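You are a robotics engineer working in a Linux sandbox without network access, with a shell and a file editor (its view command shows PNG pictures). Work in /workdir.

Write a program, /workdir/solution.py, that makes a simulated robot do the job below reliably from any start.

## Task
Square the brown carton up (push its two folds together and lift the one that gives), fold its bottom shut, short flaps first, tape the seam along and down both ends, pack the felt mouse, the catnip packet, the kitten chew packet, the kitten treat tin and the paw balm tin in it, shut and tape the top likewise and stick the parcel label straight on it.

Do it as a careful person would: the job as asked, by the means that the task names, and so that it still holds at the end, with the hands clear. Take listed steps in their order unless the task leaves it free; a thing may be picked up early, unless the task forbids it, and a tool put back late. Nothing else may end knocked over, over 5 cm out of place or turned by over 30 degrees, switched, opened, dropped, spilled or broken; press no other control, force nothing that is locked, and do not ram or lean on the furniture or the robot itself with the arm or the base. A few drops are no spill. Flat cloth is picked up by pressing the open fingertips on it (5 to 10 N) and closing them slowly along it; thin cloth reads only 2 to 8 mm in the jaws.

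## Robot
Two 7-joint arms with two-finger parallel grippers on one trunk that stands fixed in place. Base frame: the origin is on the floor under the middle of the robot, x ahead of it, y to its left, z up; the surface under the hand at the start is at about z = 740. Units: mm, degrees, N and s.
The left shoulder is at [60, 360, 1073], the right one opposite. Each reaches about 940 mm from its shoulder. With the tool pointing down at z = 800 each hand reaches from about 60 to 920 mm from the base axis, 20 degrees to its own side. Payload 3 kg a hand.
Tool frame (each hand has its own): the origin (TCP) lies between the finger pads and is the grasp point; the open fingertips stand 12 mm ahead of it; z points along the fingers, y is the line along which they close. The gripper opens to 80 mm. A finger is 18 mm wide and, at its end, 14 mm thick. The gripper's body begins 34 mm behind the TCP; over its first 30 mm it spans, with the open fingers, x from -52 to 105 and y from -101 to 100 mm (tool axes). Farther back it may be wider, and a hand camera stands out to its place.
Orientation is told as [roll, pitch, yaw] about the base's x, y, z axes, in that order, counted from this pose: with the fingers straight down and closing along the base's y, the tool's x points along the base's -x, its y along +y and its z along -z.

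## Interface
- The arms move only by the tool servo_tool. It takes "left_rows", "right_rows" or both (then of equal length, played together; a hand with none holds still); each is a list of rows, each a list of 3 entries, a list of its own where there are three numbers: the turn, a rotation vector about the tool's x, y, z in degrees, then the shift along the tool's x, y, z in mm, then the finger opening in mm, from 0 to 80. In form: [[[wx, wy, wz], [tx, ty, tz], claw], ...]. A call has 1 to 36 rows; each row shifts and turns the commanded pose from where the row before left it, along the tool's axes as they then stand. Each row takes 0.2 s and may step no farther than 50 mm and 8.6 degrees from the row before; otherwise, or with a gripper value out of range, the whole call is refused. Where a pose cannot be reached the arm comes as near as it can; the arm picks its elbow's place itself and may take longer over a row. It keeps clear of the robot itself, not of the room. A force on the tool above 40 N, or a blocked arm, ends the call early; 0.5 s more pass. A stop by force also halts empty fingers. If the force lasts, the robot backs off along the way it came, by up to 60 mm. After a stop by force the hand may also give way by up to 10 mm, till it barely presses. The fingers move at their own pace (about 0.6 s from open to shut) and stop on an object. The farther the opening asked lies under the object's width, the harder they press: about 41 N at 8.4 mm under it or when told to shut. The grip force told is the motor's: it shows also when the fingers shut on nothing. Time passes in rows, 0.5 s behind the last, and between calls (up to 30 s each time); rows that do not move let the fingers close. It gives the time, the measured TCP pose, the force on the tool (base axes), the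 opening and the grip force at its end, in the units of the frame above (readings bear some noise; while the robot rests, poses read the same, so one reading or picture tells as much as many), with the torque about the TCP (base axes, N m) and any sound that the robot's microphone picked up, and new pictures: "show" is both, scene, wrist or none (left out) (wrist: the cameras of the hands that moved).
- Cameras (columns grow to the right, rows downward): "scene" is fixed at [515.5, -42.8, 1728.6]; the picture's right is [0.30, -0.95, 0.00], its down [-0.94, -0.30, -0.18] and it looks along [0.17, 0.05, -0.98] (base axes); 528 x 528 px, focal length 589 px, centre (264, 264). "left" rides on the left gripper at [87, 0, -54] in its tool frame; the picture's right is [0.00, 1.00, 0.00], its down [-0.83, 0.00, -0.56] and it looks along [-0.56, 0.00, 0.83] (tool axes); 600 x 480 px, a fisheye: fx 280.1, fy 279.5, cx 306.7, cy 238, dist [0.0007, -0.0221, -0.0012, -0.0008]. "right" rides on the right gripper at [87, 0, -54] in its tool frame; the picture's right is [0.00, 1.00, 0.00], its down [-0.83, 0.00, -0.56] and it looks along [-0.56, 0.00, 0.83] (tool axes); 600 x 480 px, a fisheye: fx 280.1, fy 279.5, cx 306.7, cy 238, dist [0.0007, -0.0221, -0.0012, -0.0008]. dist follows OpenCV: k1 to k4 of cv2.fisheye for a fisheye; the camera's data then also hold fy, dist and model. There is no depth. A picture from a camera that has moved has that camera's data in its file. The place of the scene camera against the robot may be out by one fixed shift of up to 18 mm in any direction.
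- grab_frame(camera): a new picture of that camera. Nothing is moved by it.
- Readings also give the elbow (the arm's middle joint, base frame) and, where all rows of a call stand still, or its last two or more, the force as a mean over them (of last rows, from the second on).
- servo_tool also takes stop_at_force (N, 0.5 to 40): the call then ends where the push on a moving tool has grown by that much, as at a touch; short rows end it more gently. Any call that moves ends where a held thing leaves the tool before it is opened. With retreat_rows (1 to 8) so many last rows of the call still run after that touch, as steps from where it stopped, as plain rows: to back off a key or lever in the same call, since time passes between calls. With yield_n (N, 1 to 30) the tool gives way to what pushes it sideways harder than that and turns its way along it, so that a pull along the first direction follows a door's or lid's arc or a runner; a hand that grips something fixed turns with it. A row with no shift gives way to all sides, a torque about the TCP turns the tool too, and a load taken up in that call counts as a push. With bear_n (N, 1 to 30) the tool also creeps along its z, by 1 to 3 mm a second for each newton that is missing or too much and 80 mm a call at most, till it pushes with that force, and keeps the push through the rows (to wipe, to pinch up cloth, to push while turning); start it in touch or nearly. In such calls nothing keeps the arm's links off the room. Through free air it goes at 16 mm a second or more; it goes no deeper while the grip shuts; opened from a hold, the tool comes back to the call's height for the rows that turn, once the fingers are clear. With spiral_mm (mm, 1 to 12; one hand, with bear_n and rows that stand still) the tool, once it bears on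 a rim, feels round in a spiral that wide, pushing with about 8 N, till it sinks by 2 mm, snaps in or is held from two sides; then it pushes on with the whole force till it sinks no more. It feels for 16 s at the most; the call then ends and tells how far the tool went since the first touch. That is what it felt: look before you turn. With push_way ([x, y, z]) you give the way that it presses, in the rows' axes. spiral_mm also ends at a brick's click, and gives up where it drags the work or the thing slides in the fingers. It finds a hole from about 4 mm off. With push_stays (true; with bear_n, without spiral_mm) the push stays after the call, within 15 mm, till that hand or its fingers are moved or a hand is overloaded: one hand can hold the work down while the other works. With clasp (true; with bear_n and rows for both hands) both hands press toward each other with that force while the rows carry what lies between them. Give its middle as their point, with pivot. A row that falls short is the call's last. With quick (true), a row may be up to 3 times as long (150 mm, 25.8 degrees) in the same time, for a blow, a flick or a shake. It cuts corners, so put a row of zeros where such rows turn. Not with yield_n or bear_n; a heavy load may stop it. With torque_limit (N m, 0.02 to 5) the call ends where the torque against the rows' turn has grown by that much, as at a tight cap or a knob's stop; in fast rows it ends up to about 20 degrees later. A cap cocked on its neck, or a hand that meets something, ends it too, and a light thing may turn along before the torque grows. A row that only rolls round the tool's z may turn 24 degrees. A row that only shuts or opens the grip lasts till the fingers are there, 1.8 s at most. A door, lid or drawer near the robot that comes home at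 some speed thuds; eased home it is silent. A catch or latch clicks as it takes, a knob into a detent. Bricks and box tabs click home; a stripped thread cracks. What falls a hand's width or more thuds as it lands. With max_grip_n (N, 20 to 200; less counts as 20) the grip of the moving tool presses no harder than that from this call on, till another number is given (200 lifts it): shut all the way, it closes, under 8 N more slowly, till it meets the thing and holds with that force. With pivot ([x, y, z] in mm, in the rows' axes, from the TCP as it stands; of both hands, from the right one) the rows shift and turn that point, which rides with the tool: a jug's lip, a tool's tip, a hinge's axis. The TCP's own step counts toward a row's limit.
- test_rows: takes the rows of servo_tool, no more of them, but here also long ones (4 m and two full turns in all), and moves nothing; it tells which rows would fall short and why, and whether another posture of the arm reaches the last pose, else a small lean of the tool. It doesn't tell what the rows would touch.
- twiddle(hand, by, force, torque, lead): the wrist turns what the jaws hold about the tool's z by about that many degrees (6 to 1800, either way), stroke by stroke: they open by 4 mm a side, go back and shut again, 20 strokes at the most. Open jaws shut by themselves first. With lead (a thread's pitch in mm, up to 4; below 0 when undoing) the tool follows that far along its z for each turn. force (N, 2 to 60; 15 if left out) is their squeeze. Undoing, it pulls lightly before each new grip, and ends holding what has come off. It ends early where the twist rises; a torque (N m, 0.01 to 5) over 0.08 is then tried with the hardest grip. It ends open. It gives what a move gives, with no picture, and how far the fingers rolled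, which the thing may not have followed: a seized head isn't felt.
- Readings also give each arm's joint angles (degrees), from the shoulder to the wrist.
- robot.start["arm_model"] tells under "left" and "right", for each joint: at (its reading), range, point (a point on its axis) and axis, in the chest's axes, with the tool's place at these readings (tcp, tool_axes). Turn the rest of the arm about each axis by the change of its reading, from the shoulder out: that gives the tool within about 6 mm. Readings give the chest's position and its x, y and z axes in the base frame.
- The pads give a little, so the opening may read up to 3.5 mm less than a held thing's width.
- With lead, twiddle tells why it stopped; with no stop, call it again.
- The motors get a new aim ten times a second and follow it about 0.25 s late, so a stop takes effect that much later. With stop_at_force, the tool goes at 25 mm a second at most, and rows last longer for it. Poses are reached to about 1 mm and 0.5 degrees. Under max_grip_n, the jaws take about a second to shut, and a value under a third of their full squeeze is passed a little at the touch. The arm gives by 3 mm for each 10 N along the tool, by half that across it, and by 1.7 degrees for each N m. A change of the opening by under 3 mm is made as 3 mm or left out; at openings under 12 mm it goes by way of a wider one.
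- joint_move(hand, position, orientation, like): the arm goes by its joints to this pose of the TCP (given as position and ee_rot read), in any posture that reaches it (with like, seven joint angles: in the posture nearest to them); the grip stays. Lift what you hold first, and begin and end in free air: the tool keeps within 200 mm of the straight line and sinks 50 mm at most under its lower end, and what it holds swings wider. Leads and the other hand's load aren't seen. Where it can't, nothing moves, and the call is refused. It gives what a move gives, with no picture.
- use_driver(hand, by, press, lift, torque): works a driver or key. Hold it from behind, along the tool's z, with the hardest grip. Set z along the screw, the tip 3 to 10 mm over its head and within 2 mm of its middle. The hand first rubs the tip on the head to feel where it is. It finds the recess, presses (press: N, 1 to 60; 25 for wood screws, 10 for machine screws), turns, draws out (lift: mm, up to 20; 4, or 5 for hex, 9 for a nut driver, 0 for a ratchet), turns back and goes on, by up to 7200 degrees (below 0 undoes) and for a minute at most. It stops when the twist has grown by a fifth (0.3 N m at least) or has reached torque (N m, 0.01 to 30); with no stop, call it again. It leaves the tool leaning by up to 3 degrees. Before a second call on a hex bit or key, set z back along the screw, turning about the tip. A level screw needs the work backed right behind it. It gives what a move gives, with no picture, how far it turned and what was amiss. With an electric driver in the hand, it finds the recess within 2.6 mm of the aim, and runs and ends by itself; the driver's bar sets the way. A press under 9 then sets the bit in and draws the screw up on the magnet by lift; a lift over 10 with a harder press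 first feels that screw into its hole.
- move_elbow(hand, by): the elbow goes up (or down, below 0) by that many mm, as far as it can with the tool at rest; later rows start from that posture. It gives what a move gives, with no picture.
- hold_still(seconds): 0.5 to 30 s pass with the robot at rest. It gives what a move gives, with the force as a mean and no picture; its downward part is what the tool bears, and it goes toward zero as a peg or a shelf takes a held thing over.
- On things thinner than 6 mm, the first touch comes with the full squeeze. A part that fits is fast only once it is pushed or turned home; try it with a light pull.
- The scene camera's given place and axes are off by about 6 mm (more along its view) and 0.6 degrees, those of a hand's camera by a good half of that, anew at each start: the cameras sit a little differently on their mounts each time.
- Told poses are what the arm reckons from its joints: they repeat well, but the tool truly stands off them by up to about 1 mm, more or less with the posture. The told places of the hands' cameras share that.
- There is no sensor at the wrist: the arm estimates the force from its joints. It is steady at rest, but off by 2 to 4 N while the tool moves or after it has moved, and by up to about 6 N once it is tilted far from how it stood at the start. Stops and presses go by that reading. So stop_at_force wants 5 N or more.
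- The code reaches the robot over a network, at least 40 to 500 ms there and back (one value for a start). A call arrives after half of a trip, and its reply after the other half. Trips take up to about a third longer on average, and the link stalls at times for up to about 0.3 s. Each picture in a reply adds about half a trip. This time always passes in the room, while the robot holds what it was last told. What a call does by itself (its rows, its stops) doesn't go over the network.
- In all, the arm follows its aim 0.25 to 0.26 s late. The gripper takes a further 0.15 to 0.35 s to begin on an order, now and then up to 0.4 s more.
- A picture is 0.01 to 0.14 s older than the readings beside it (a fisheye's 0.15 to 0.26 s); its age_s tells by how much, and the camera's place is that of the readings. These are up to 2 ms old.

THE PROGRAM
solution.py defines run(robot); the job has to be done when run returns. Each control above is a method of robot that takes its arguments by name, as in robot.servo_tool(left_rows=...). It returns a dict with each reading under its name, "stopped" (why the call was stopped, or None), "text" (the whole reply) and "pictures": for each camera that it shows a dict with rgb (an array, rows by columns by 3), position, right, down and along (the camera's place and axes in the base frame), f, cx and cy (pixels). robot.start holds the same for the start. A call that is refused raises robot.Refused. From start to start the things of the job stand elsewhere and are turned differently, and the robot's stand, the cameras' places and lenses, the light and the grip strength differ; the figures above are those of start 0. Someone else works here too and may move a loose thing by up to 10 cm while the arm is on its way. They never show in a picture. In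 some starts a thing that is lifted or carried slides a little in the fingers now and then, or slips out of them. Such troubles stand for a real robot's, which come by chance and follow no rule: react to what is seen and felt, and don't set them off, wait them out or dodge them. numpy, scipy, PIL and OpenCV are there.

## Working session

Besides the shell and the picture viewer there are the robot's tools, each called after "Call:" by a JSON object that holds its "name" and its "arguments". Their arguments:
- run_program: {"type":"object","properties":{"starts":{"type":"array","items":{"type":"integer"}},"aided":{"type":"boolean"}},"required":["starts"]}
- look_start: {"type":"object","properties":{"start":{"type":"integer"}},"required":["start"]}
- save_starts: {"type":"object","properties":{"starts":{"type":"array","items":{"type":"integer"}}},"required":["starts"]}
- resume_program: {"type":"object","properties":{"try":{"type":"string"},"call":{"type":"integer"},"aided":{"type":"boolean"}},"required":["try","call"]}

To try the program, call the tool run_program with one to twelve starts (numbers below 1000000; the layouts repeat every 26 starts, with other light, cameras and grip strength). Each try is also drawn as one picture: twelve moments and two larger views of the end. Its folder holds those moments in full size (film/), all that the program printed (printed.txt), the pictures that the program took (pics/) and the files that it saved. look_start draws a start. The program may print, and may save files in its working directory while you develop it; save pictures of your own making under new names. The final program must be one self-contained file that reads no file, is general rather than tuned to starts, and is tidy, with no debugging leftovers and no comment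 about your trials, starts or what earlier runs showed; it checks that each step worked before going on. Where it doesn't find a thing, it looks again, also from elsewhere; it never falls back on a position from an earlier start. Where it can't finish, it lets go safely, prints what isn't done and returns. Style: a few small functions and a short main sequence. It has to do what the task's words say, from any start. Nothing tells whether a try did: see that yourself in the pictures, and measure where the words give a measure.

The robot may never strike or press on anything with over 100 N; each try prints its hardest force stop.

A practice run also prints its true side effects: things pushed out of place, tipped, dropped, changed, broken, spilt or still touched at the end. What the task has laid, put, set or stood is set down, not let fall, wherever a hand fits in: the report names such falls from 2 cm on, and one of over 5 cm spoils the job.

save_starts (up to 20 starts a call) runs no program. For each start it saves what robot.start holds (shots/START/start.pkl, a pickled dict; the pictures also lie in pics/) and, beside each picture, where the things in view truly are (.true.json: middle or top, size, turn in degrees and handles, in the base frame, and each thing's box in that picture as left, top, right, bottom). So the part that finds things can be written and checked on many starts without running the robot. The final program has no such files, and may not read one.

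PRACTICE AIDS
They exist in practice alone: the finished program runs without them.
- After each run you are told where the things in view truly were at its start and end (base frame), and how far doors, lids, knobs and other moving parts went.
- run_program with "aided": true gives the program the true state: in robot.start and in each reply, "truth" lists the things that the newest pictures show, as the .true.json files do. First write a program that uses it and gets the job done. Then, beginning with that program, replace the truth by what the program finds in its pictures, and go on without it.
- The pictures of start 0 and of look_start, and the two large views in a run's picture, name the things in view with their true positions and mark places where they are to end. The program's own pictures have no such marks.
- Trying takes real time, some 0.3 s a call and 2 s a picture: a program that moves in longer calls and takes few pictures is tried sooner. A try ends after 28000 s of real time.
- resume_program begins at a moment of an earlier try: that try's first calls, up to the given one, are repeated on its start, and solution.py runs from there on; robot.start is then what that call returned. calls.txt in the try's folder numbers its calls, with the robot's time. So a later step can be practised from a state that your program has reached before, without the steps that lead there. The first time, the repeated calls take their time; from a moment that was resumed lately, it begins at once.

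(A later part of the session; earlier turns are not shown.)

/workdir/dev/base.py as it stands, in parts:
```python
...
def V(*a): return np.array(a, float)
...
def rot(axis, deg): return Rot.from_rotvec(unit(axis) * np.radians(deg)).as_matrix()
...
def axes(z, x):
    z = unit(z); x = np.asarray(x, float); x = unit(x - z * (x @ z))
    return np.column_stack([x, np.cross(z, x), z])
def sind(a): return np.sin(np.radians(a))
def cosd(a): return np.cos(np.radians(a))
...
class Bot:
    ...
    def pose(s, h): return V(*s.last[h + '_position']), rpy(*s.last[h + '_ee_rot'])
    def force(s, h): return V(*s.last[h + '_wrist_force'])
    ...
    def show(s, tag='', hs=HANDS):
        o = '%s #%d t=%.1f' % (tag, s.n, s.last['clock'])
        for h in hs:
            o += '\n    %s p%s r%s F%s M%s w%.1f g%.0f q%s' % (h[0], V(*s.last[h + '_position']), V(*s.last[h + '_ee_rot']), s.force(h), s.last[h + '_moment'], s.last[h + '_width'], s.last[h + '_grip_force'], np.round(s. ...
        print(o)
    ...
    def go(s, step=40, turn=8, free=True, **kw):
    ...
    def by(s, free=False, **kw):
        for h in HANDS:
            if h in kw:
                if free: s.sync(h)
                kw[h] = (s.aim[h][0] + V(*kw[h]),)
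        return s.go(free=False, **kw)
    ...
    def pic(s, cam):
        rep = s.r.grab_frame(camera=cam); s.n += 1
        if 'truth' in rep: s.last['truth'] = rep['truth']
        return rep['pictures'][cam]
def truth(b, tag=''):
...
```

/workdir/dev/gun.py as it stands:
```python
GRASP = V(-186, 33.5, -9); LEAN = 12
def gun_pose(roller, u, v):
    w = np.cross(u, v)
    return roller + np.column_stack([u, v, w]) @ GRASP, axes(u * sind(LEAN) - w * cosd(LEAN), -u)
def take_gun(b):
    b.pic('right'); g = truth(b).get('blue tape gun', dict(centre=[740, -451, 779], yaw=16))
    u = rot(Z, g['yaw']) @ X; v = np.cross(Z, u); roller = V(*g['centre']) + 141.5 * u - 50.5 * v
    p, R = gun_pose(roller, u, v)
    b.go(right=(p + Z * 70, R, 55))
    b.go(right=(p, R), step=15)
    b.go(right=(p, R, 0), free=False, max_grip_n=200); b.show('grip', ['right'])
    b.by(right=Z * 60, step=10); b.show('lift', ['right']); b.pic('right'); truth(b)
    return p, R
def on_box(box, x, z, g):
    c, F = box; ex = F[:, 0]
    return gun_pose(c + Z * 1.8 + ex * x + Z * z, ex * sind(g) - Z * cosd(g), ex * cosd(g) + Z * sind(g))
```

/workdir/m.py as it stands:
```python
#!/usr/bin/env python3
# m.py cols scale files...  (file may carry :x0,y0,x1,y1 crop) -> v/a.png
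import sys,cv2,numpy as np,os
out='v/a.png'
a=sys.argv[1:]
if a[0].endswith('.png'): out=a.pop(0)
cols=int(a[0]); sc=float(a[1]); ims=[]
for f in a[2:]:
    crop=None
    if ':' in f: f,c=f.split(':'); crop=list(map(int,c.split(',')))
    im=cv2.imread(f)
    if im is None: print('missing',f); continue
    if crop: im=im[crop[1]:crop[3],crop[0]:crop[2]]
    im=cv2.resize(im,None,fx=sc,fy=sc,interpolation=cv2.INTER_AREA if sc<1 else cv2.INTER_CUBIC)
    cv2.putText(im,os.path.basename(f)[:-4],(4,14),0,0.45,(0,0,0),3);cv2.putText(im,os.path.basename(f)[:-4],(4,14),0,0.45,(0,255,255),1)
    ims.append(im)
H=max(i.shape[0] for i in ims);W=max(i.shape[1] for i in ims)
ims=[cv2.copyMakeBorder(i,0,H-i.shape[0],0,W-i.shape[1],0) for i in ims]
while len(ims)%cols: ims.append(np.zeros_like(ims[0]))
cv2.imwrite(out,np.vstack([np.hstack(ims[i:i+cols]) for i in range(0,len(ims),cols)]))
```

Call:
{"name": "resume_program", "arguments": {"try": "023_start104", "call": 65, "aided": true}}

```text
start 104: the program ran to its end; ended at 209 s after 35 calls; force stops 0; side effects: gift on the floor; gift gun is still touched; picture: runs/025_start104/film.png
truly, at the start (base frame, mm): brown carton middle [666.0, -18.0, 742.0], turned -90.0 degrees; felt mouse middle [661.0, 173.0, 762.0], turned 0.0 degrees; brown carton inside top [627.0, -18.0, 828.0], turned -90.0 degrees; catnip packet middle [836.0, 313.0, 766.0], turned -88.0 degrees; kitten chew packet middle [752.0, 315.0, 767.0], turned -93.0 degrees; kitten treat tin middle [836.0, 193.0, 771.0], turned -90.0 degrees; paw balm tin middle [756.0, 215.0, 764.0], turned -90.0 degrees; parcel label middle [583.0, 297.0, 825.0], turned -90.0 degrees; label feeder middle [609.0, 297.0, 787.0], turned -90.0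 degrees; goods board middle [700.0, 255.0, 745.0], turned -90.0 degrees; brown carton back bottom flap middle [576.0, -188.0, 752.0], turned to 0.0 degrees (shut 90.0, open 0.0); brown carton front bottom flap middle [577.0, -18.0, 742.0], turned to 0.0 degrees (shut 90.0, open 0.0); brown carton left bottom flap middle [581.0, 7.0, 749.0], turned to 0.0 degrees (shut 90.0, open 0.0); brown carton back wall middle [665.0, -188.0, 752.0], turned to 178.0 degrees (shut 90.0, open 0.0); brown carton left wall middle [666.0, 7.0, 749.0], turned to 2.0 degrees (shut 90.0, open 0.0); tea towel middle [450.0, 702.0, 882.0], its own corners [[283.0, 815.0, 880.0], [285.0, 811.0, 882.0], [292.0, 812.0, 883.0], [296.0, 812.0, 886.0]], 27% lying open
truly, at the end (base frame, mm): felt mouse middle [661.0, 173.0, 762.0], turned 0.0 degrees; catnip packet middle [836.0, 313.0, 766.0], turned -88.0 degrees; kitten chew packet middle [752.0, 315.0, 767.0], turned -93.0 degrees; kitten treat tin middle [836.0, 193.0, 771.0], turned -90.0 degrees; paw balm tin middle [756.0, 215.0, 764.0], turned -90.0 degrees; parcel label middle [583.0, 297.0, 825.0], turned -90.0 degrees; blue tape gun middle [703.0, -45.0, 1029.0], turned 174.0 degrees; label feeder middle [609.0, 297.0, 787.0], turned -90.0 degrees; goods board middle [700.0, 255.0, 745.0], turned -90.0 degrees; carton leaflet middle [997.0, -78.0, 873.0], turned -93.0 degrees
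truly, parts that move: brown carton back bottom flap turns from 90 (shut) to 0 (open) degrees: 0 at the start, 0 to 90.3 on the way, 90.3 at the end; brown carton front bottom flap turns from 90 (shut) to 0 (open) degrees: 0 at the start, 0 to 90.3 on the way, 90.3 at the end; brown carton left bottom flap turns from 90 (shut) to 0 (open) degrees: 0 at the start, 0 to 90 on the way, 90 at the end; brown carton back wall turns from 90 (shut) to 0 (open) degrees: 178 at the start, 92.2 to 178 on the way, 92.3 at the end; brown carton left wall turns from 90 (shut) to 0 (open) degrees: 2 at the start, 2 to 87.8 on the way, 87.7 at the end; brown carton right bottom flap turns from 90 (shut) to 0 (open) degrees: 89.2 at the start, 89.2 to 90 on the way, 90 at the end; brown carton left top flap turns from 90 (shut) to 0 (open) degrees: 0 at the start, 0 to 0 on the way, 0 at the end; brown carton right wall turns from 90 (shut) to 0 (open) degrees: 87.8 at the start, 87.8 to 87.8 on the way, 87.8 at the end
.22, 0.32, -0.26] w22.0 g21 q[-16.  34.   5. 112.   6.  24. -33.]
 TRUE BBF:90 BW:92 C[574, -124, 871] y-3 t90 FBF:90 G[741, -450, 839] y16 t1 LBF:90 LW:88 RBF:90
beside #12 t=178.8
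    r p[ 771.2  -39.4 1052. ] r[ -23.3   76.5 -115.8] F[-0.9  0.  -1.2] M[-0.45, -0.12, 0.09] w22.0 g21 q[-4. 42. 22. 80. 73. 64. 69.]
 TRUE BBF:90 BW:92 C[574, -124, 871] y-3 t90 FBF:90 G[784, -50, 1004] y173 t90 LBF:90 LTF:0 LW:88 RBF:90
press0 #15 t=183 l[516.8 -31.6 930.8] F[-7.9  1.1 29.5] r[ 756.3  -38.8 1051.3] F[ 3.2  1.8 -0.9]
press4 #16 t=184 l[516.8 -31.6 930.8] F[-7.8  0.8 29.3] r[ 752.9  -38.9 1051.2] F[ 5.   0.8 -0.8]
press8 #17 t=186 l[516.8 -31.6 930.8] F[-8.2  0.8 29.8] r[ 749.   -38.  1051.5] F[ 3.1  0.6 -1.8]
press11 #18 t=187 l[516.8 -31.6 930.8] F[-8.1  0.8 29.7] r[ 745.8  -38.1 1051.3] F[ 4.4 -0.2 -2.2]
up-35 #19 t=188 l[516.8 -31.6 930.8] F[-8.3  0.8 29.6] r[ 745.8  -37.6 1066.1] F[ 2.3 -0.4 -1.5]
up-20 #20 t=190 l[516.8 -31.6 930.8] F[-8.2  0.7 29.8] r[ 746.   -37.8 1080.8] F[ 3.6  0.9 -3.4]
up-5 #21 t=191 l[516.9 -31.6 930.8] F[-8.   0.8 29.6] r[ 746.2  -37.6 1096.4] F[ 2.9 -0.3 -2.6]
up #21 t=191.2
    r p[ 746.2  -37.6 1096.4] r[ -19.1   76.7 -111.8] F[ 2.9 -0.3 -2.6] M[-0.49, -0.56, -0.04] w22.9 g21 q[-5. 34. 23. 87. 75. 63. 69.]
 TRUE BBF:90 BW:92 C[574, -124, 871] y-3 t90 FBF:90 G[762, -48, 1050] y171 t90 LBF:90 LTF:0 LW:88 RBF:90
   #24 NOTE heard: rip
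corner #24 t=195 l[516.9 -31.5 930.8] F[-8.1  1.1 29.9] r[ 774.1  -39.2 1099.1] F[3.9 0.9 1.7]
   #25 NOTE heard: rip
top90 #25 t=196 l[516.9 -31.5 930.8] F[-8.4  1.3 29.9] r[ 767.4  -38.8 1089.7] F[ 5.9  1.1 -2. ]
   #26 NOTE heard: rip
top60 #26 t=198 l[516.9 -31.6 930.8] F[-7.9  0.5 29.4] r[ 738.   -37.6 1089.7] F[ 7.  -0.4 -1.1]
top30 #27 t=200 l[516.9 -31.6 930.8] F[-8.   0.7 29.4] r[ 708.9  -36.2 1090. ] F[ 8.5  1.4 -1.9]
top #27 t=200.3
    r p[ 708.9  -36.2 1090. ] r[ -56.8   68.5 -148.3] F[ 8.5  1.4 -1.9] M[-0.37, -1.35, 0.06] w34.1 g21 q[-6. 30. 24. 95. 77. 66. 78.]
 TRUE BBF:90 BW:92 C[574, -124, 871] y-3 t90 FBF:90 G[735, -47, 1042] y-11 t88 LBF:90 LTF:0 LW:88 RBF:90
   #30 NOTE heard: snap
left up #30 t=203.3
    r p[ 706.6  -35.2 1088.2] r[ -60.1   66.4 -151.2] F[ 0.4  1.8 -3.5] M[-0.22, -0.15, 0.06] w22.0 g21 q[-6. 30. 24. 95. 77. 66. 80.]
 TRUE C[367, -40, 114] y100 t92 G[703, -45, 1029] y174 t91
left side #33 t=207.9
    r p[ 706.6  -35.2 1088.4] r[ -60.1   66.5 -151.2] F[ 1.2  0.8 -2.2] M[-0.36, -0.18, 0.17] w22.0 g21 q[-6. 30. 24. 95. 77. 66. 80.]
 TRUE G[703, -45, 1029] y174 t91
```

```bash
cd /workdir && ls runs/025_start104/pics | grep png | tr '\n' ' '; ./m.py 3 1.0 $(ls runs/025_start104/pics/*_scene.png | head -3) $(ls runs/025_start104/pics/*_left.png | head -3)
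```

```text
096_right.png 099_right.png 105_right.png 110_scene.png 111_left.png 120_scene.png 121_left.png 126_scene.png 127_left.png 129_scene.png 130_left.png 132_scene.png 133_left.png 
```

View /workdir/v/a.png

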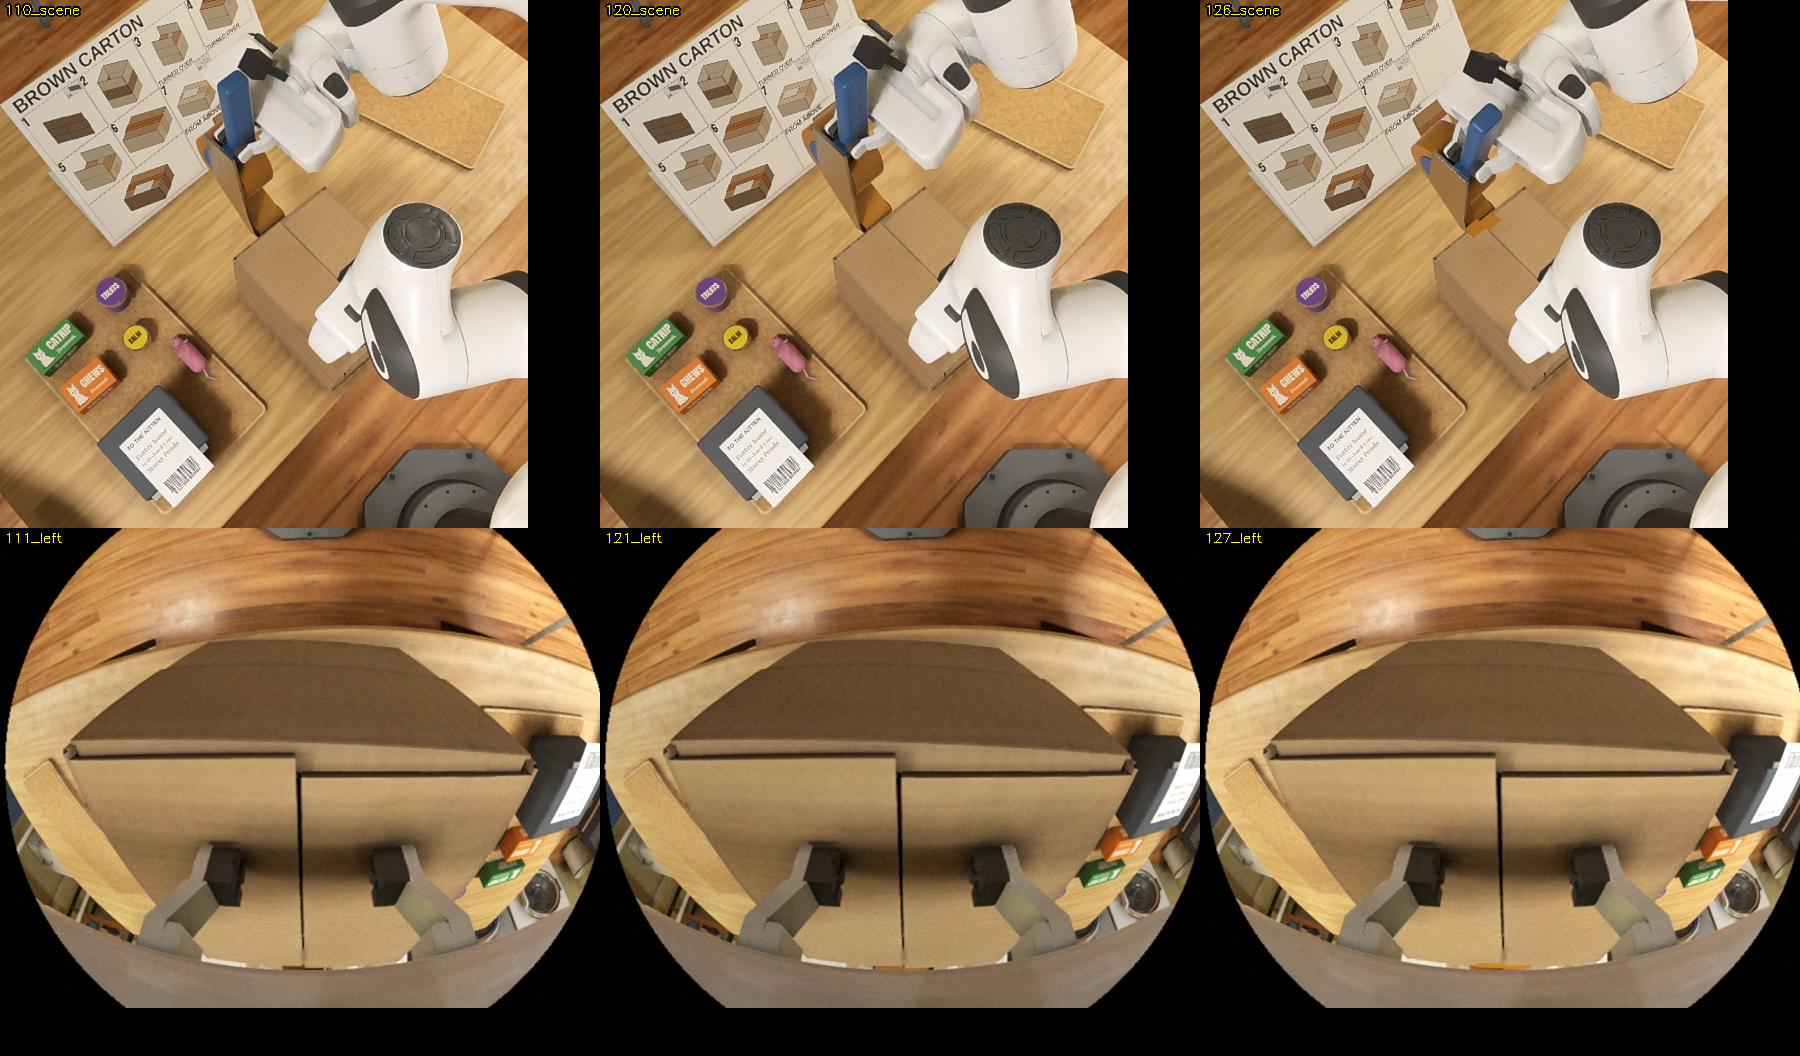

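```bash
cd /workdir && grep -n "" runs/025_start104/calls.txt | sed -n '66,82p' | cut -c1-150; cat > dev/e1.py <<'EOF'
def look(b, tag, pic=True):
    p, R = b.pose('right'); c, F = BOX
    z = R[:, 2]; x = R[:, 0]; u = -x * cosd(LEAN) + z * sind(LEAN); v = R[:, 1]; w = np.cross(u, v)
    r = F.T @ (p - np.column_stack([u, v, w]) @ GRASP - c) - Z * 1.8
    o = '%s #%d roller%s F%s M%s w%.1f L%s' % (tag, b.n, r, b.force('right'), b.last['right_moment'], b.last['right_width'], b.force('left'))
    if pic:
        b.pic('scene')
        for e in b.last['truth']:
            if e['name'] == 'blue tape gun': o += ' dG%s' % (np.column_stack([u, v, w]).T @ (V(*e['centre']) - p) + GRASP - V(-141.5, 50.5, 0))
            elif 'tape' in e['name'] and 'gun' not in e['name']: print(e)
    print(o)
BOX = (V(582, -36.5, 916.5), rot(Z, -3))
def run(robot):
    b = Bot(robot); b.claw = {'left': 50, 'right': 0}; box = BOX
    look(b, 'beside')
    W = 113.6 + 12
    def to(x, z, g, step=4, pic=False):
        b.go(right=on_box(box, x, z, g), step=step, free=False); look(b, '%d,%d,%d' % (x, z, g), pic)
    for d in (0, 4, 8, 12): to(W - d, -50, -5, pic=d == 12)
    for z in (-40, -30, -20): to(W - 10, z, -5)
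    to(W - 6, -8, -5, pic=True); to(W - 3, 6, -5); to(W - 5, 18, -5, pic=True); to(105, 20, -10); to(100, 14, -15, pic=True); to(95, 10, -20); to(80, 9, -25, pic=True)
    for x in (60, 40, 20): to(x, 9, -25, pic=x == 20)
    b.by(left=Z * 40, step=5, free=True); look(b, 'left up'); truth(b); b.pic('left')
    b.go(left=(box[0] + V(-20, 190, 130), axes(-Z - Y * 0.3, Y), 50)); look(b, 'left side'); b.pic('left'); truth(b)
EOF
cat dev/base.py dev/sq.py dev/fl.py dev/gun.py dev/e1.py > solution.py
```

```text
66:66 154.9 s servo_tool
67:67 155.4 s grab_frame
68:68 159.2 s servo_tool
69:69 159.7 s grab_frame
70:70 161.9 s servo_tool
71:71 164.0 s servo_tool
72:72 166.3 s servo_tool
73:73 168.4 s servo_tool
74:74 168.8 s grab_frame
75:75 172.2 s servo_tool
76:76 176.7 s servo_tool
77:77 178.8 s servo_tool
78:78 179.2 s grab_frame
79:79 179.9 s grab_frame
80:80 182.8 s servo_tool
81:81 184.1 s servo_tool
82:82 185.5 s servo_tool
```

Call:
{"name": "resume_program", "arguments": {"try": "025_start104", "call": 77, "aided": true}}

```text
start 104: the program ran to its end; ended at 220 s after 30 calls; force stops 0; side effects: gift gun is still touched; picture: runs/026_start104/film.png
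truly, at the start (base frame, mm): brown carton middle [666.0, -18.0, 742.0], turned -90.0 degrees; felt mouse middle [661.0, 173.0, 762.0], turned 0.0 degrees; brown carton inside top [627.0, -18.0, 828.0], turned -90.0 degrees; catnip packet middle [836.0, 313.0, 766.0], turned -88.0 degrees; kitten chew packet middle [752.0, 315.0, 767.0], turned -93.0 degrees; kitten treat tin middle [836.0, 193.0, 771.0], turned -90.0 degrees; paw balm tin middle [756.0, 215.0, 764.0], turned -90.0 degrees; parcel label middle [583.0, 297.0, 825.0], turned -90.0 degrees; label feeder middle [609.0, 297.0, 787.0], turned -90.0 degrees; goods board middle [700.0, 255.0, 745.0], turned -90.0 degrees; brown carton back bottom flap middle [576.0, -188.0, 752.0], turned to 0.0 degrees (shut 90.0, open 0.0); brown carton front bottom flap middle [577.0, -18.0, 742.0], turned to 0.0 degrees (shut 90.0, open 0.0); brown carton left bottom flap middle [581.0, 7.0, 749.0], turned to 0.0 degrees (shut 90.0, open 0.0); brown carton back wall middle [665.0, -188.0, 752.0], turned to 178.0 degrees (shut 90.0, open 0.0); brown carton left wall middle [666.0, 7.0, 749.0], turned to 2.0 degrees (shut 90.0, open 0.0); tea towel middle [450.0, 702.0, 882.0], its own corners [[283.0, 815.0, 880.0], [285.0, 811.0, 882.0], [292.0, 812.0, 883.0], [296.0, 812.0, 886.0]], 27% lying open
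truly, at the end (base frame, mm): brown carton middle [565.0, -121.0, 871.0], turned -3.0 degrees; felt mouse middle [661.0, 173.0, 762.0], turned 0.0 degrees; brown carton inside top [570.0, -35.0, 911.0], turned -3.0 degrees; catnip packet middle [836.0, 313.0, 766.0], turned -88.0 degrees; kitten chew packet middle [752.0, 315.0, 767.0], turned -93.0 degrees; kitten treat tin middle [836.0, 193.0, 771.0], turned -90.0 degrees; paw balm tin middle [756.0, 215.0, 764.0], turned -90.0 degrees; parcel label middle [583.0, 297.0, 825.0], turned -90.0 degrees; blue tape gun middle [706.0, -44.0, 1034.0], turned 177.0 degrees; brown carton right bottom flap middle [642.0, -37.0, 913.0], turned to 90.0 degrees (shut 90.0, open 0.0); brown carton back bottom flap middle [579.0, 9.0, 917.0], turned to 90.3 degrees (shut 90.0, open 0.0); brown carton back wall middle [581.0, 52.0, 871.0], turned to 92.3 degrees (shut 90.0, open 0.0); brown carton front bottom flap middle [567.0, -78.0, 917.0], turned to 90.3 degrees (shut 90.0, open 0.0); brown carton left bottom flap middle [504.0, -33.0, 913.0], turned to 90.0 degrees (shut 90.0, open 0.0); brown carton left wall middle [461.0, -29.0, 871.0], turned to 87.7 degrees (shut 90.0, open 0.0); brown carton back top flap middle [581.0, 52.0, 783.0], turned to -0.3 degrees (shut 90.0, open 0.0)
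truly, parts that move: brown carton back bottom flap turns from 90 (shut) to 0 (open) degrees: 0 at the start, 0 to 90.3 on the way, 90.3 at the end; brown carton front bottom flap turns from 90 (shut) to 0 (open) degrees: 0 at the start, 0 to 90.3 on the way, 90.3 at the end; brown carton left bottom flap turns from 90 (shut) to 0 (open) degrees: 0 at the start, 0 to 90 on the way, 90 at the end; brown carton back wall turns from 90 (shut) to 0 (open) degrees: 178 at the start, 92.2 to 178 on the way, 92.3 at the end; brown carton left wall turns from 90 (shut) to 0 (open) degrees: 2 at the start, 2 to 87.8 on the way, 87.7 at the end; brown carton right bottom flap turns from 90 (shut) to 0 (open) degrees: 89.2 at the start, 89.2 to 90 on the way, 90 at the end; brown carton left top flap turns from 90 (shut) to 0 (open) degrees: 0 at the start, 0 to 0 on the way, 0 at the end; brown carton right wall turns from 90 (shut) to 0 (open) degrees: 87.8 at the start, 87.7 to 87.8 on the way, 87.7 at the end
3 -48.5] F[-0.9  0.  -1.2] M[-0.45, -0.12, 0.09] w22.0 L[-8.1  0.8 29.8] dG[ 2.  -0.4  0.6]
125,-50,-5 #2 roller[125.5   0.1 -50.7] F[ 0.8  0.6 -2.2] M[-0.42, -0.02, 0.15] w22.0 L[-8.5  0.8 30.7]
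121,-50,-5 #3 roller[125.5  -0.6 -51.8] F[ 3.6  1.8 -2.3] M[-0.39, -0.64, 0.09] w22.0 L[-8.4  0.7 29.7]
117,-50,-5 #4 roller[122.7  -1.  -51. ] F[ 4.3  0.2 -2.9] M[-0.29, -0.61, 0.15] w22.3 L[-8.1  0.8 29.8]
113,-50,-5 #5 roller[118.7   0.1 -51.4] F[ 3.9  1.2 -2.8] M[-0.44, -0.75, -0.07] w22.6 L[-8.3  0.9 29.6] dG[1.7 2.1 0.1]
115,-40,-5 #7 roller[118.6  -0.3 -41.4] F[ 3.3  1.  -2.1] M[-0.47, -0.45, 0.12] w22.6 L[-8.2  0.7 29.8]
115,-30,-5 #8 roller[118.7  -0.3 -31.1] F[ 2.5  1.7 -2.1] M[-0.43, -0.43, -0.07] w22.6 L[-7.9  0.7 29.5]
115,-20,-5 #9 roller[118.6  -0.8 -21.9] F[ 2.   1.  -4.6] M[-0.25, -0.44, -0.24] w22.6 L[-8.1  0.8 29.6]
119,-8,-5 #10 roller[120.6  -0.1  -9.9] F[ 0.9  1.4 -1. ] M[-0.52, -0.27, -0.18] w22.3 L[-8.4  0.7 30.3] dG[ 1.4  1.3 -0. ]
122,6,-5 #12 roller[122.5  -0.    5.1] F[ 0.6  1.4 -2.1] M[-0.33, -0.14, -0.14] w22.0 L[-7.9  0.5 29.4]
120,18,-5 #13 roller[119.2  -0.3  17.3] F[ 0.9  1.  -2.5] M[-0.28, 0.1, 0.03] w22.0 L[-8.2  0.5 29.6] dG[ 3.1  0.6 -0.2]
105,20,-10 #15 roller[104.2   0.6  18.8] F[ 1.2 -0.5 -2.7] M[-0.36, -0.04, 0.23] w22.0 L[-7.2  0.2 29.1]
   #16 NOTE heard: rip
100,14,-15 #16 roller[97.9 -0.8 14.7] F[0.7 0.9 3.1] M[-0.55, 0.41, -0.02] w22.0 L[-7.8  0.3 29.3] dG[ 2.2 -0.   0.5]
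   #18 NOTE heard: rip
95,10,-20 #18 roller[90.3  0.1 11.9] F[0.7 0.  4.9] M[-0.48, 0.54, -0.01] w22.3 L[-7.4  0.5 29.5]
80,9,-25 #19 roller[83.7 -0.3 14.1] F[11.3  1.9 16. ] M[-0.53, -0.12, 0.15] w22.0 L[-7.3 -0.3 29.5] dG[1.7 0.3 0.7]
   #21 NOTE heard: rip
60,9,-25 #21 roller[64.5 -0.6 13.6] F[11.7 -1.2 15.7] M[-0.16, -0.11, 0.1] w22.0 L[-6.9  0.6 29. ]
   #22 NOTE heard: rip
40,9,-25 #22 roller[43.9  0.5 13. ] F[ 9.   0.9 16.5] M[-0.54, -0.17, -0.08] w22.0 L[-7.3  1.  29. ]
   #23 NOTE heard: rip
20,9,-25 #23 roller[24.7  0.2 13. ] F[12.3 -1.  15.8] M[-0.23, -0.04, 0.16] w22.0 L[-7.5  1.  29.5] dG[ 0.6 -0.4  1.4]
left up #25 roller[17.9  1.4 11. ] F[3.  0.3 8.3] M[-0.24, 0.51, 0.02] w22.3 L[-1.7 -0.5 -1.2] dG[ 1.  -0.3  1.3]
 TRUE BBF:90 BW:92 C[565, -122, 871] y-3 t90 FBF:90 G[706, -44, 1034] y177 t90 LBF:90 LTF:0 LW:88 RBF:90
left side #28 roller[17.8  1.5 10.7] F[3.5 1.3 7.1] M[-0.12, 0.39, -0.07] w22.3 L[-2.5 -0.7 -2.7] dG[ 0.7 -0.3  1.4]
 TRUE BBF:90 BW:92 C[565, -121, 871] y-3 t90 FBF:90 G[706, -44, 1034] y177 t90 LBF:90 LW:88 RBF:90 RW:88
```

```bash
cd /workdir && ls runs/026_start104/pics | grep png | tr '\n' ' '; ./m.py 3 1.0 $(ls runs/026_start104/pics/*_scene.png | tail -4) $(ls runs/026_start104/pics/*_left.png | tail -2)
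```

```text
111_scene.png 116_scene.png 121_scene.png 124_scene.png 127_scene.png 130_scene.png 134_scene.png 136_scene.png 137_left.png 139_scene.png 140_left.png 
```

View /workdir/v/a.png

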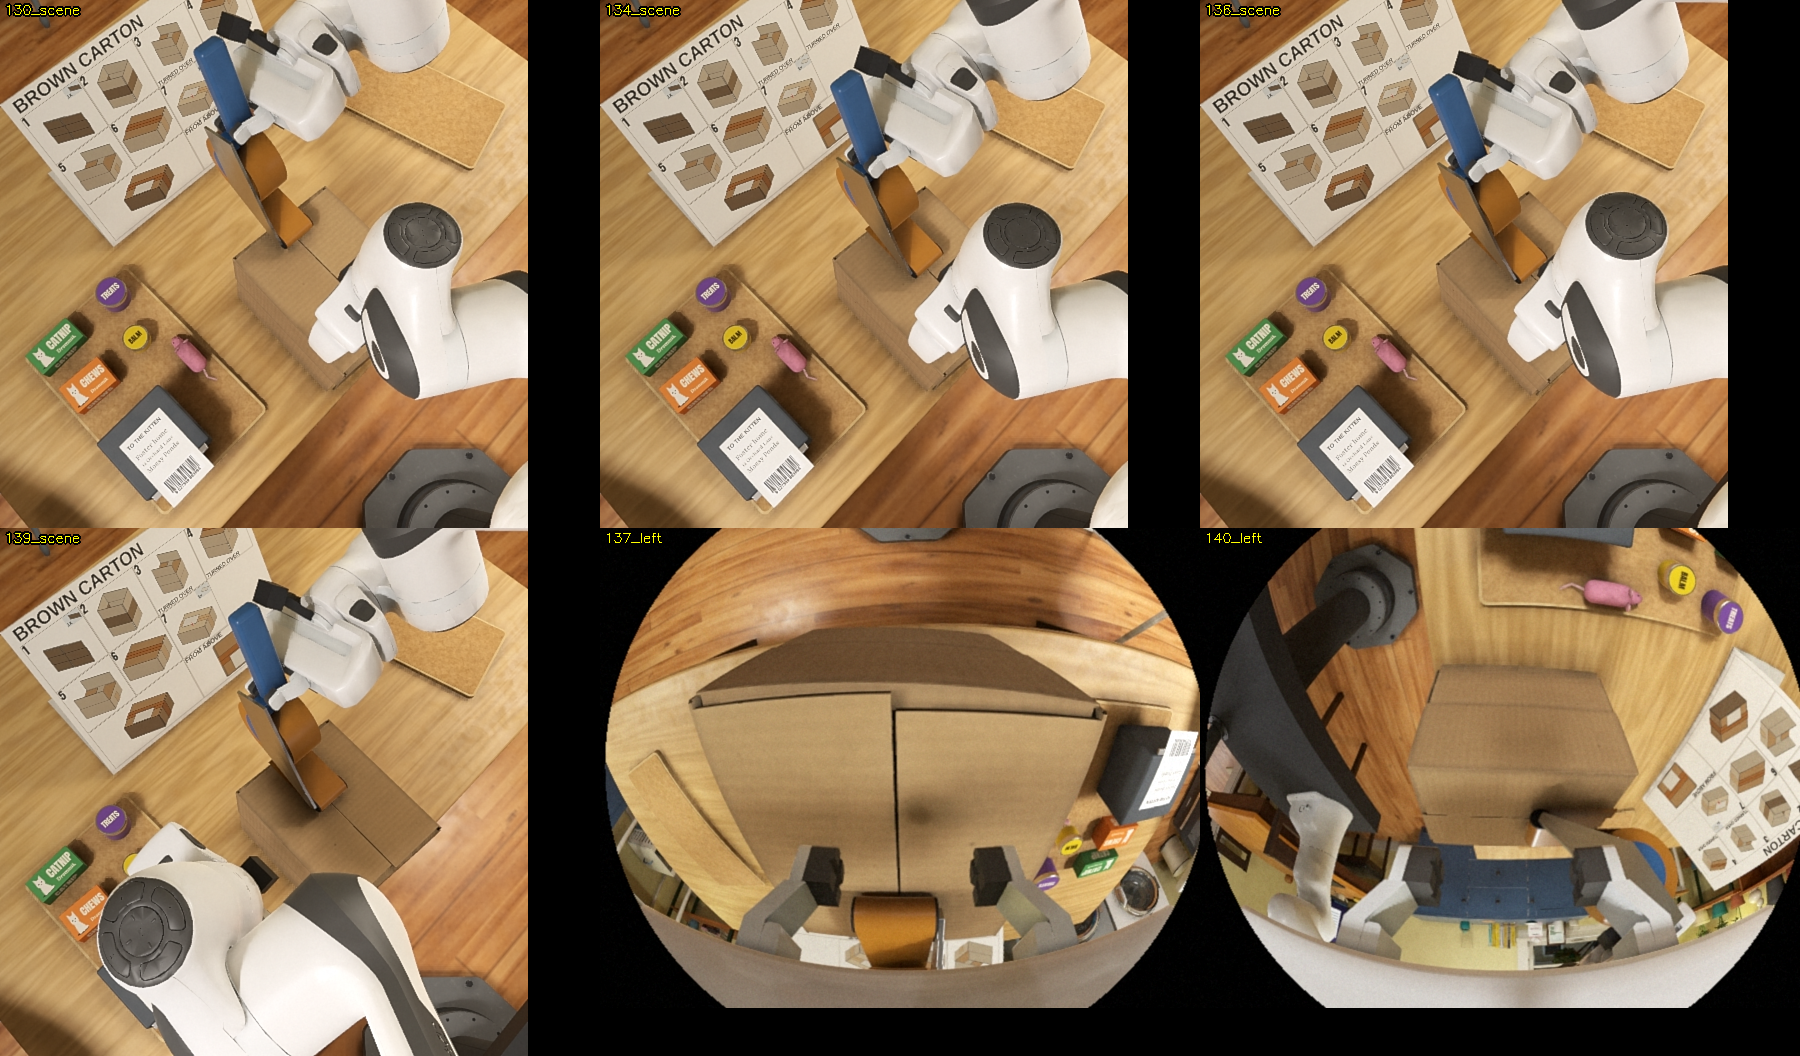

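```bash
cd /workdir && ./m.py 3 3 runs/026_start104/pics/140_left.png:290,200,490,400 runs/026_start104/pics/139_scene.png:200,140,400,340 runs/026_start104/pics/121_scene.png:180,100,380,300 runs/026_start104/pics/124_scene.png:180,100,380,300 runs/026_start104/pics/127_scene.png:180,100,380,300 runs/025_start104/pics/126_scene.png:180,100,380,300
```

```text
(no output)
```

View /workdir/v/a.png

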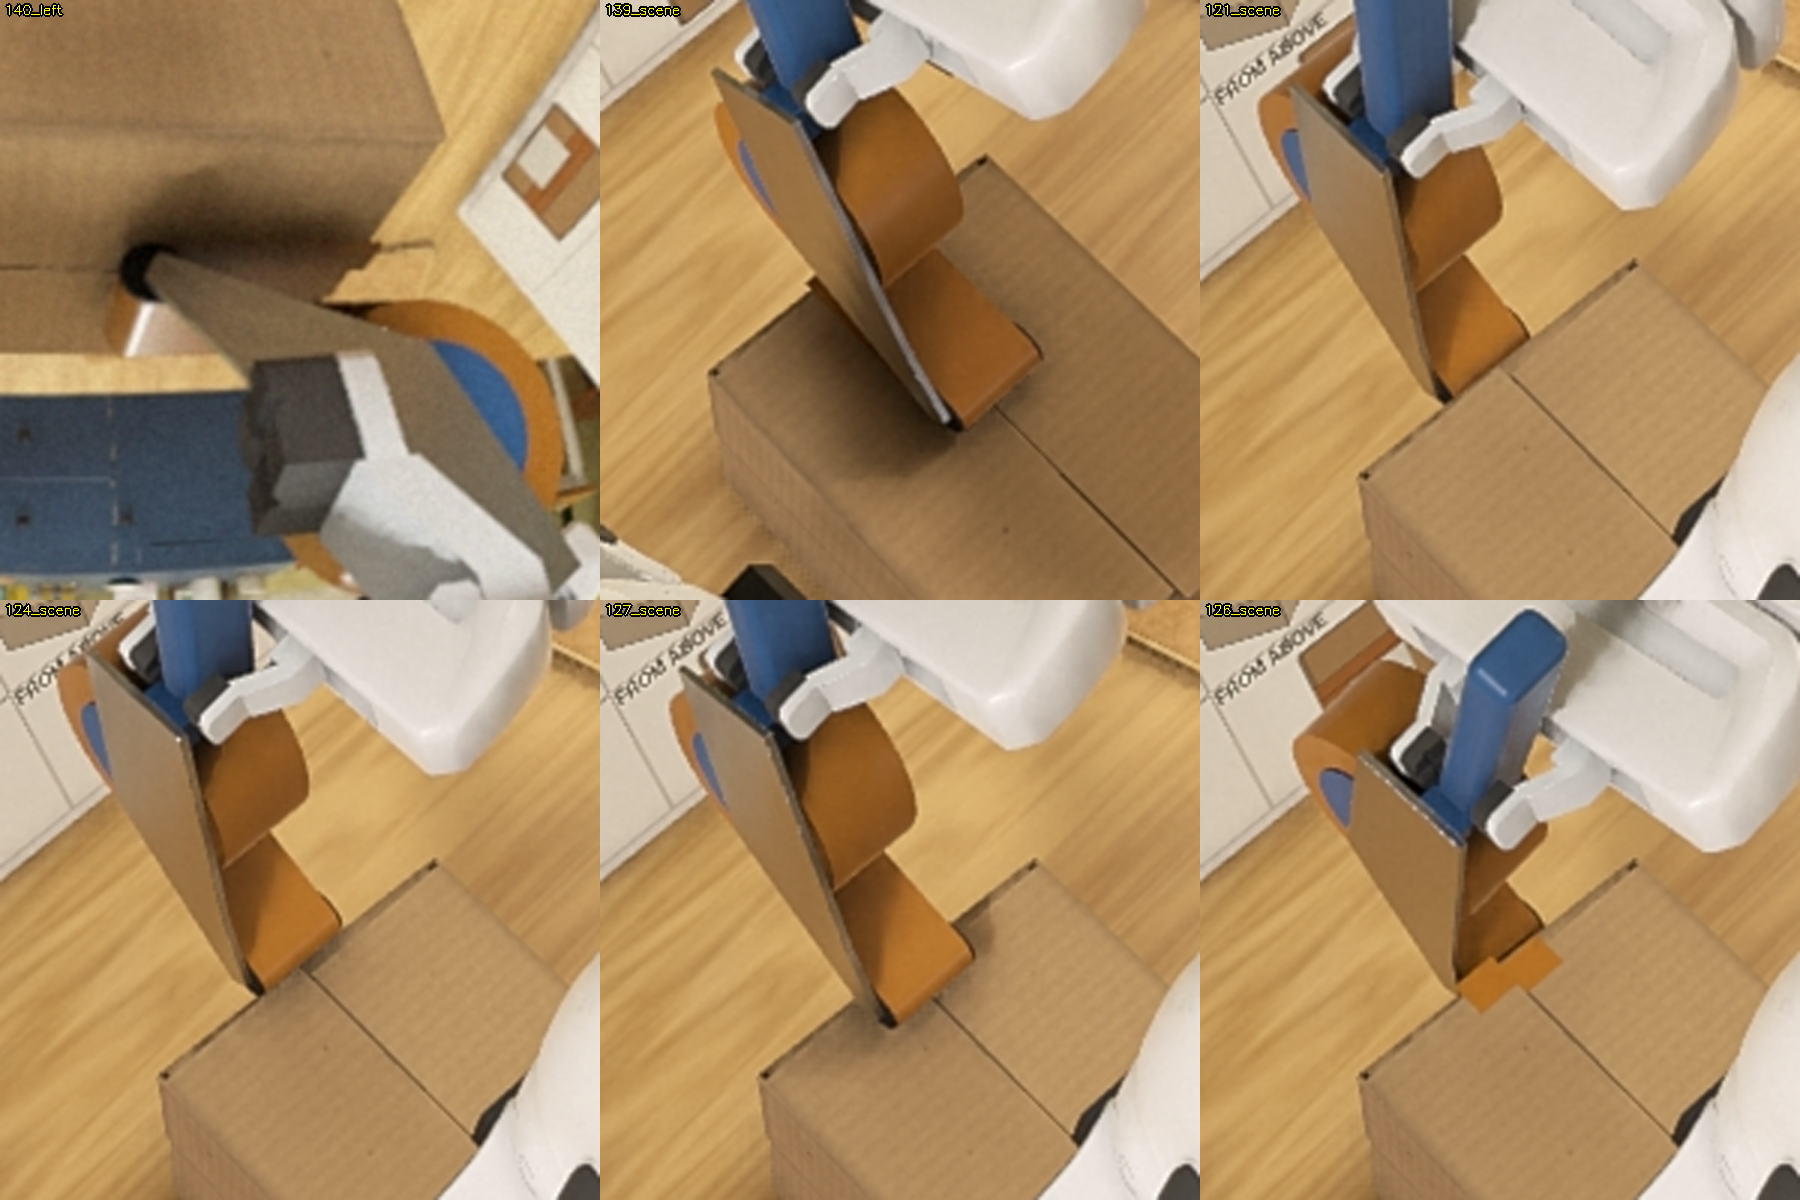

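```bash
cd /workdir
python3 - <<'EOF'
s=open('/workdir/dev/e1.py').read()
s=s[:s.index("    for d in (0, 4")]+'''    box = (BOX[0], rot(Z, -5)); W += 0.5
    def to(x, z, g, step=4, pic=False):
        b.go(right=on_box(box, x, z, g), step=step, free=False); look(b, '%d,%d,%d' % (x, z, g), pic)
    to(140, -62, -28, 20)
    for d, z in ((0, -62), (8, -62), (8, -52), (16, -52), (16, -42), (26, -42), (26, -32), (36, -32), (36, -22)): to(W - d, z, -28, pic=(d, z) in ((16, -42), (26, -32), (36, -22)))
    to(W - 6, -18, -28); to(W + 4, -5, -28); to(W + 4, 20, -28, pic=True); to(100, 22, -10, pic=True); to(80, 22, -10); to(60, 22, -10, pic=True)
'''
open('/workdir/dev/e1.py','w').write(s)
EOF
cat dev/base.py dev/sq.py dev/fl.py dev/gun.py dev/e1.py > solution.py
```

```text
(no output)
```

Call:
{"name": "resume_program", "arguments": {"try": "025_start104", "call": 77, "aided": true}}

```text
start 104: the program ran to its end; ended at 216 s after 23 calls; force stops 0; side effects: gift back bottom is still touched; gift front bottom is still touched; gift gun is still touched; picture: runs/027_start104/film.png
truly, at the start (base frame, mm): brown carton middle [666.0, -18.0, 742.0], turned -90.0 degrees; felt mouse middle [661.0, 173.0, 762.0], turned 0.0 degrees; brown carton inside top [627.0, -18.0, 828.0], turned -90.0 degrees; catnip packet middle [836.0, 313.0, 766.0], turned -88.0 degrees; kitten chew packet middle [752.0, 315.0, 767.0], turned -93.0 degrees; kitten treat tin middle [836.0, 193.0, 771.0], turned -90.0 degrees; paw balm tin middle [756.0, 215.0, 764.0], turned -90.0 degrees; parcel label middle [583.0, 297.0, 825.0], turned -90.0 degrees; label feeder middle [609.0, 297.0, 787.0], turned -90.0 degrees; goods board middle [700.0, 255.0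, 745.0], turned -90.0 degrees; brown carton back bottom flap middle [576.0, -188.0, 752.0], turned to 0.0 degrees (shut 90.0, open 0.0); brown carton front bottom flap middle [577.0, -18.0, 742.0], turned to 0.0 degrees (shut 90.0, open 0.0); brown carton left bottom flap middle [581.0, 7.0, 749.0], turned to 0.0 degrees (shut 90.0, open 0.0); brown carton back wall middle [665.0, -188.0, 752.0], turned to 178.0 degrees (shut 90.0, open 0.0); brown carton left wall middle [666.0, 7.0, 749.0], turned to 2.0 degrees (shut 90.0, open 0.0); tea towel middle [450.0, 702.0, 882.0], its own corners [[283.0, 815.0, 880.0], [285.0, 811.0, 882.0], [292.0, 812.0, 883.0], [296.0, 812.0, 886.0]], 27% lying open
truly, at the end (base frame, mm): brown carton middle [574.0, -124.0, 871.0], turned -3.0 degrees; felt mouse middle [661.0, 173.0, 762.0], turned 0.0 degrees; brown carton inside top [579.0, -37.0, 911.0], turned -3.0 degrees; catnip packet middle [836.0, 313.0, 766.0], turned -88.0 degrees; kitten chew packet middle [752.0, 315.0, 767.0], turned -93.0 degrees; kitten treat tin middle [836.0, 193.0, 771.0], turned -90.0 degrees; paw balm tin middle [756.0, 215.0, 764.0], turned -90.0 degrees; parcel label middle [583.0, 297.0, 825.0], turned -90.0 degrees; brown carton left bottom flap middle [513.0, -35.0, 913.0], turned to 90.0 degrees (shut 90.0, open 0.0); brown carton left wall middle [471.0, -31.0, 871.0], turned to 87.7 degrees (shut 90.0, open 0.0); blue tape gun middle [715.0, -51.0, 1066.0], turned 172.0 degrees; brown carton front bottom flap middle [577.0, -81.0, 917.0], turned to 90.3 degrees (shut 90.0, open 0.0); brown carton back bottom flap middle [588.0, 6.0, 917.0], turned to 90.3 degrees (shut 90.0, open 0.0); brown carton back wall middle [590.0, 49.0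, 871.0], turned to 92.3 degrees (shut 90.0, open 0.0); brown carton right bottom flap middle [651.0, -39.0, 913.0], turned to 90.0 degrees (shut 90.0, open 0.0); brown carton left top flap middle [471.0, -31.0, 786.0], turned to 0.0 degrees (shut 90.0, open 0.0)
truly, parts that move: brown carton back bottom flap turns from 90 (shut) to 0 (open) degrees: 0 at the start, 0 to 90.3 on the way, 90.3 at the end; brown carton front bottom flap turns from 90 (shut) to 0 (open) degrees: 0 at the start, 0 to 90.3 on the way, 90.3 at the end; brown carton left bottom flap turns from 90 (shut) to 0 (open) degrees: 0 at the start, 0 to 90 on the way, 90 at the end; brown carton back wall turns from 90 (shut) to 0 (open) degrees: 178 at the start, 92.3 to 178 on the way, 92.3 at the end; brown carton left wall turns from 90 (shut) to 0 (open) degrees: 2 at the start, 2 to 87.7 on the way, 87.7 at the end; brown carton right bottom flap turns from 90 (shut) to 0 (open) degrees: 90 at the start, 90 to 90 on the way, 90 at the end; brown carton left top flap turns from 90 (shut) to 0 (open) degrees: 0 at the start, 0 to 0 on the way, 0 at the end
beside #0 roller[138.7  -3.3 -48.5] F[-0.9  0.  -1.2] M[-0.45, -0.12, 0.09] w22.0 L[-8.1  0.8 29.8] dG[ 2.  -0.4  0.6]
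140,-62,-28 #2 roller[140.2  -4.8 -62.9] F[ 0.4  2.2 -2.4] M[-0.47, -0.23, 0.12] w22.0 L[-8.   0.7 29.2]
126,-62,-28 #3 roller[125.9  -5.4 -62.7] F[ 1.6  1.  -2.6] M[-0.31, -0.07, 0.24] w22.0 L[-8.   0.8 29.3]
118,-62,-28 #4 roller[121.8  -4.8 -65.1] F[ 3.2  0.3 -3.1] M[-0.27, -0.67, 0.02] w22.3 L[-8.1  0.9 29.1]
118,-52,-28 #5 roller[121.7  -5.  -54.6] F[ 5.4  1.1 -1.8] M[-0.41, -0.61, 0.21] w22.3 L[-7.6  0.5 28.3]
110,-52,-28 #6 roller[114.2  -4.5 -54.3] F[ 3.7  1.7 -2.4] M[-0.29, -0.7, -0.11] w23.2 L[-8.1  1.3 29.5]
110,-42,-28 #7 roller[114.2  -4.4 -44.8] F[ 4.1  0.9 -3.9] M[-0.33, -0.67, -0.06] w23.2 L[-8.4  0.8 29.6] dG[1.5 3.9 0.1]
100,-42,-28 #9 roller[105.   -4.5 -44.1] F[ 4.2  0.6 -2.4] M[-0.39, -0.75, -0.12] w24.5 L[-8.4  0.7 29.5]
100,-32,-28 #10 roller[104.5  -4.5 -34.5] F[ 4.8 -0.1 -1.9] M[-0.55, -0.79, 0.0] w24.5 L[-8.4  0.8 29.6] dG[-0.7  7.2  0.1]
90,-32,-28 #12 roller[ 95.1  -4.4 -34.8] F[ 6.7 -0.5 -1.9] M[-0.27, -0.74, 0.06] w25.7 L[-8.6  0.7 30.2]
90,-22,-28 #13 roller[ 95.1  -4.4 -24.4] F[ 5.8  1.2 -2.3] M[-0.41, -0.82, 0.15] w25.7 L[-8.7  0.7 29.8] dG[-0.3  9.  -0.5]
120,-18,-28 #15 roller[120.2  -4.3 -17.8] F[ 2.   0.  -2.8] M[-0.41, -0.19, 0.06] w22.6 L[-8.   0.5 29.5]
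130,-5,-28 #16 roller[129.4  -4.9  -5.1] F[ 0.9  1.  -2.5] M[-0.43, -0.1, -0.01] w22.0 L[-7.9  0.7 29.6]
130,20,-28 #17 roller[129.8  -6.   20.6] F[ 0.1  0.9 -3. ] M[-0.28, -0.17, -0.15] w22.0 L[-7.9  0.5 29.4] dG[4.6 0.5 1.2]
100,22,-10 #19 roller[99.7 -4.9 23. ] F[ 0.8  1.1 -2.4] M[-0.34, 0.02, 0.18] w22.0 L[-7.3  0.5 29.3] dG[5.9 0.9 0. ]
80,22,-10 #21 roller[79.5 -4.8 22.7] F[-0.9  2.  -1.6] M[-0.49, -0.02, -0.15] w22.0 L[-7.   0.9 29.2]
60,22,-10 #22 roller[60.3 -4.  23.2] F[-0.4  3.5 -2.5] M[-0.39, 0.0, -0.05] w22.0 L[-7.5  0.8 29.4] dG[6.3 0.4 1.1]
```

```bash
cd /workdir && tail -3 runs/026_start104/calls.txt; python3 - <<'EOF'
s=open('/workdir/dev/e1.py').read()
s=s[:s.index("BOX = ")]+'''BOX = (V(573, -34.5, 916.5), rot(Z, -3))
def run(robot):
    b = Bot(robot); b.claw = {'left': 50, 'right': 0}; box = BOX; c, F = box
    def to(x, z, g, step=4, pic=False):
        b.go(right=on_box(box, x, z, g), step=step, turn=3, free=False); look(b, '%d,%d,%d' % (x, z, g), pic)
    R = F @ axes(-Z * cosd(25) - Y * sind(25), Y); tip = c + F @ V(20, 66, 1.8) - R @ V(-9, 0, 12)
    b.go(left=(tip + Z * 30, R)); b.go(left=(tip - Z * 5, R), step=4); b.show('side', ['left'])
    to(24, 12, -25); to(24, 17, -25); to(24, 17, 0, pic=True); to(10, 17, 0); to(0, 17, 0); to(-5, 12, 0); to(-20, 12, 0); to(-25, 10.5, 0); to(-45, 10.5, 0, pic=True); to(-50, 10.5, 10); to(-70, 10.5, 10); to(-80, 9, 25); to(-100, 9, 25, pic=True)
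    b.pic('left'); to(-112, 11, 35); to(-126, 5, 45); to(-128, -8, 52, pic=True); b.show('', ['right']); to(-121, -20, 55); to(-119, -35, 55); to(-119, -50, 55, pic=True); b.show('', ['right']); b.pic('left')
'''
open('/workdir/dev/e1.py','w').write(s)
EOF
cat dev/base.py dev/sq.py dev/fl.py dev/gun.py dev/e1.py > solution.py
```

```text
105 218.1 s servo_tool
106 218.6 s grab_frame
107 219.2 s grab_frame
```

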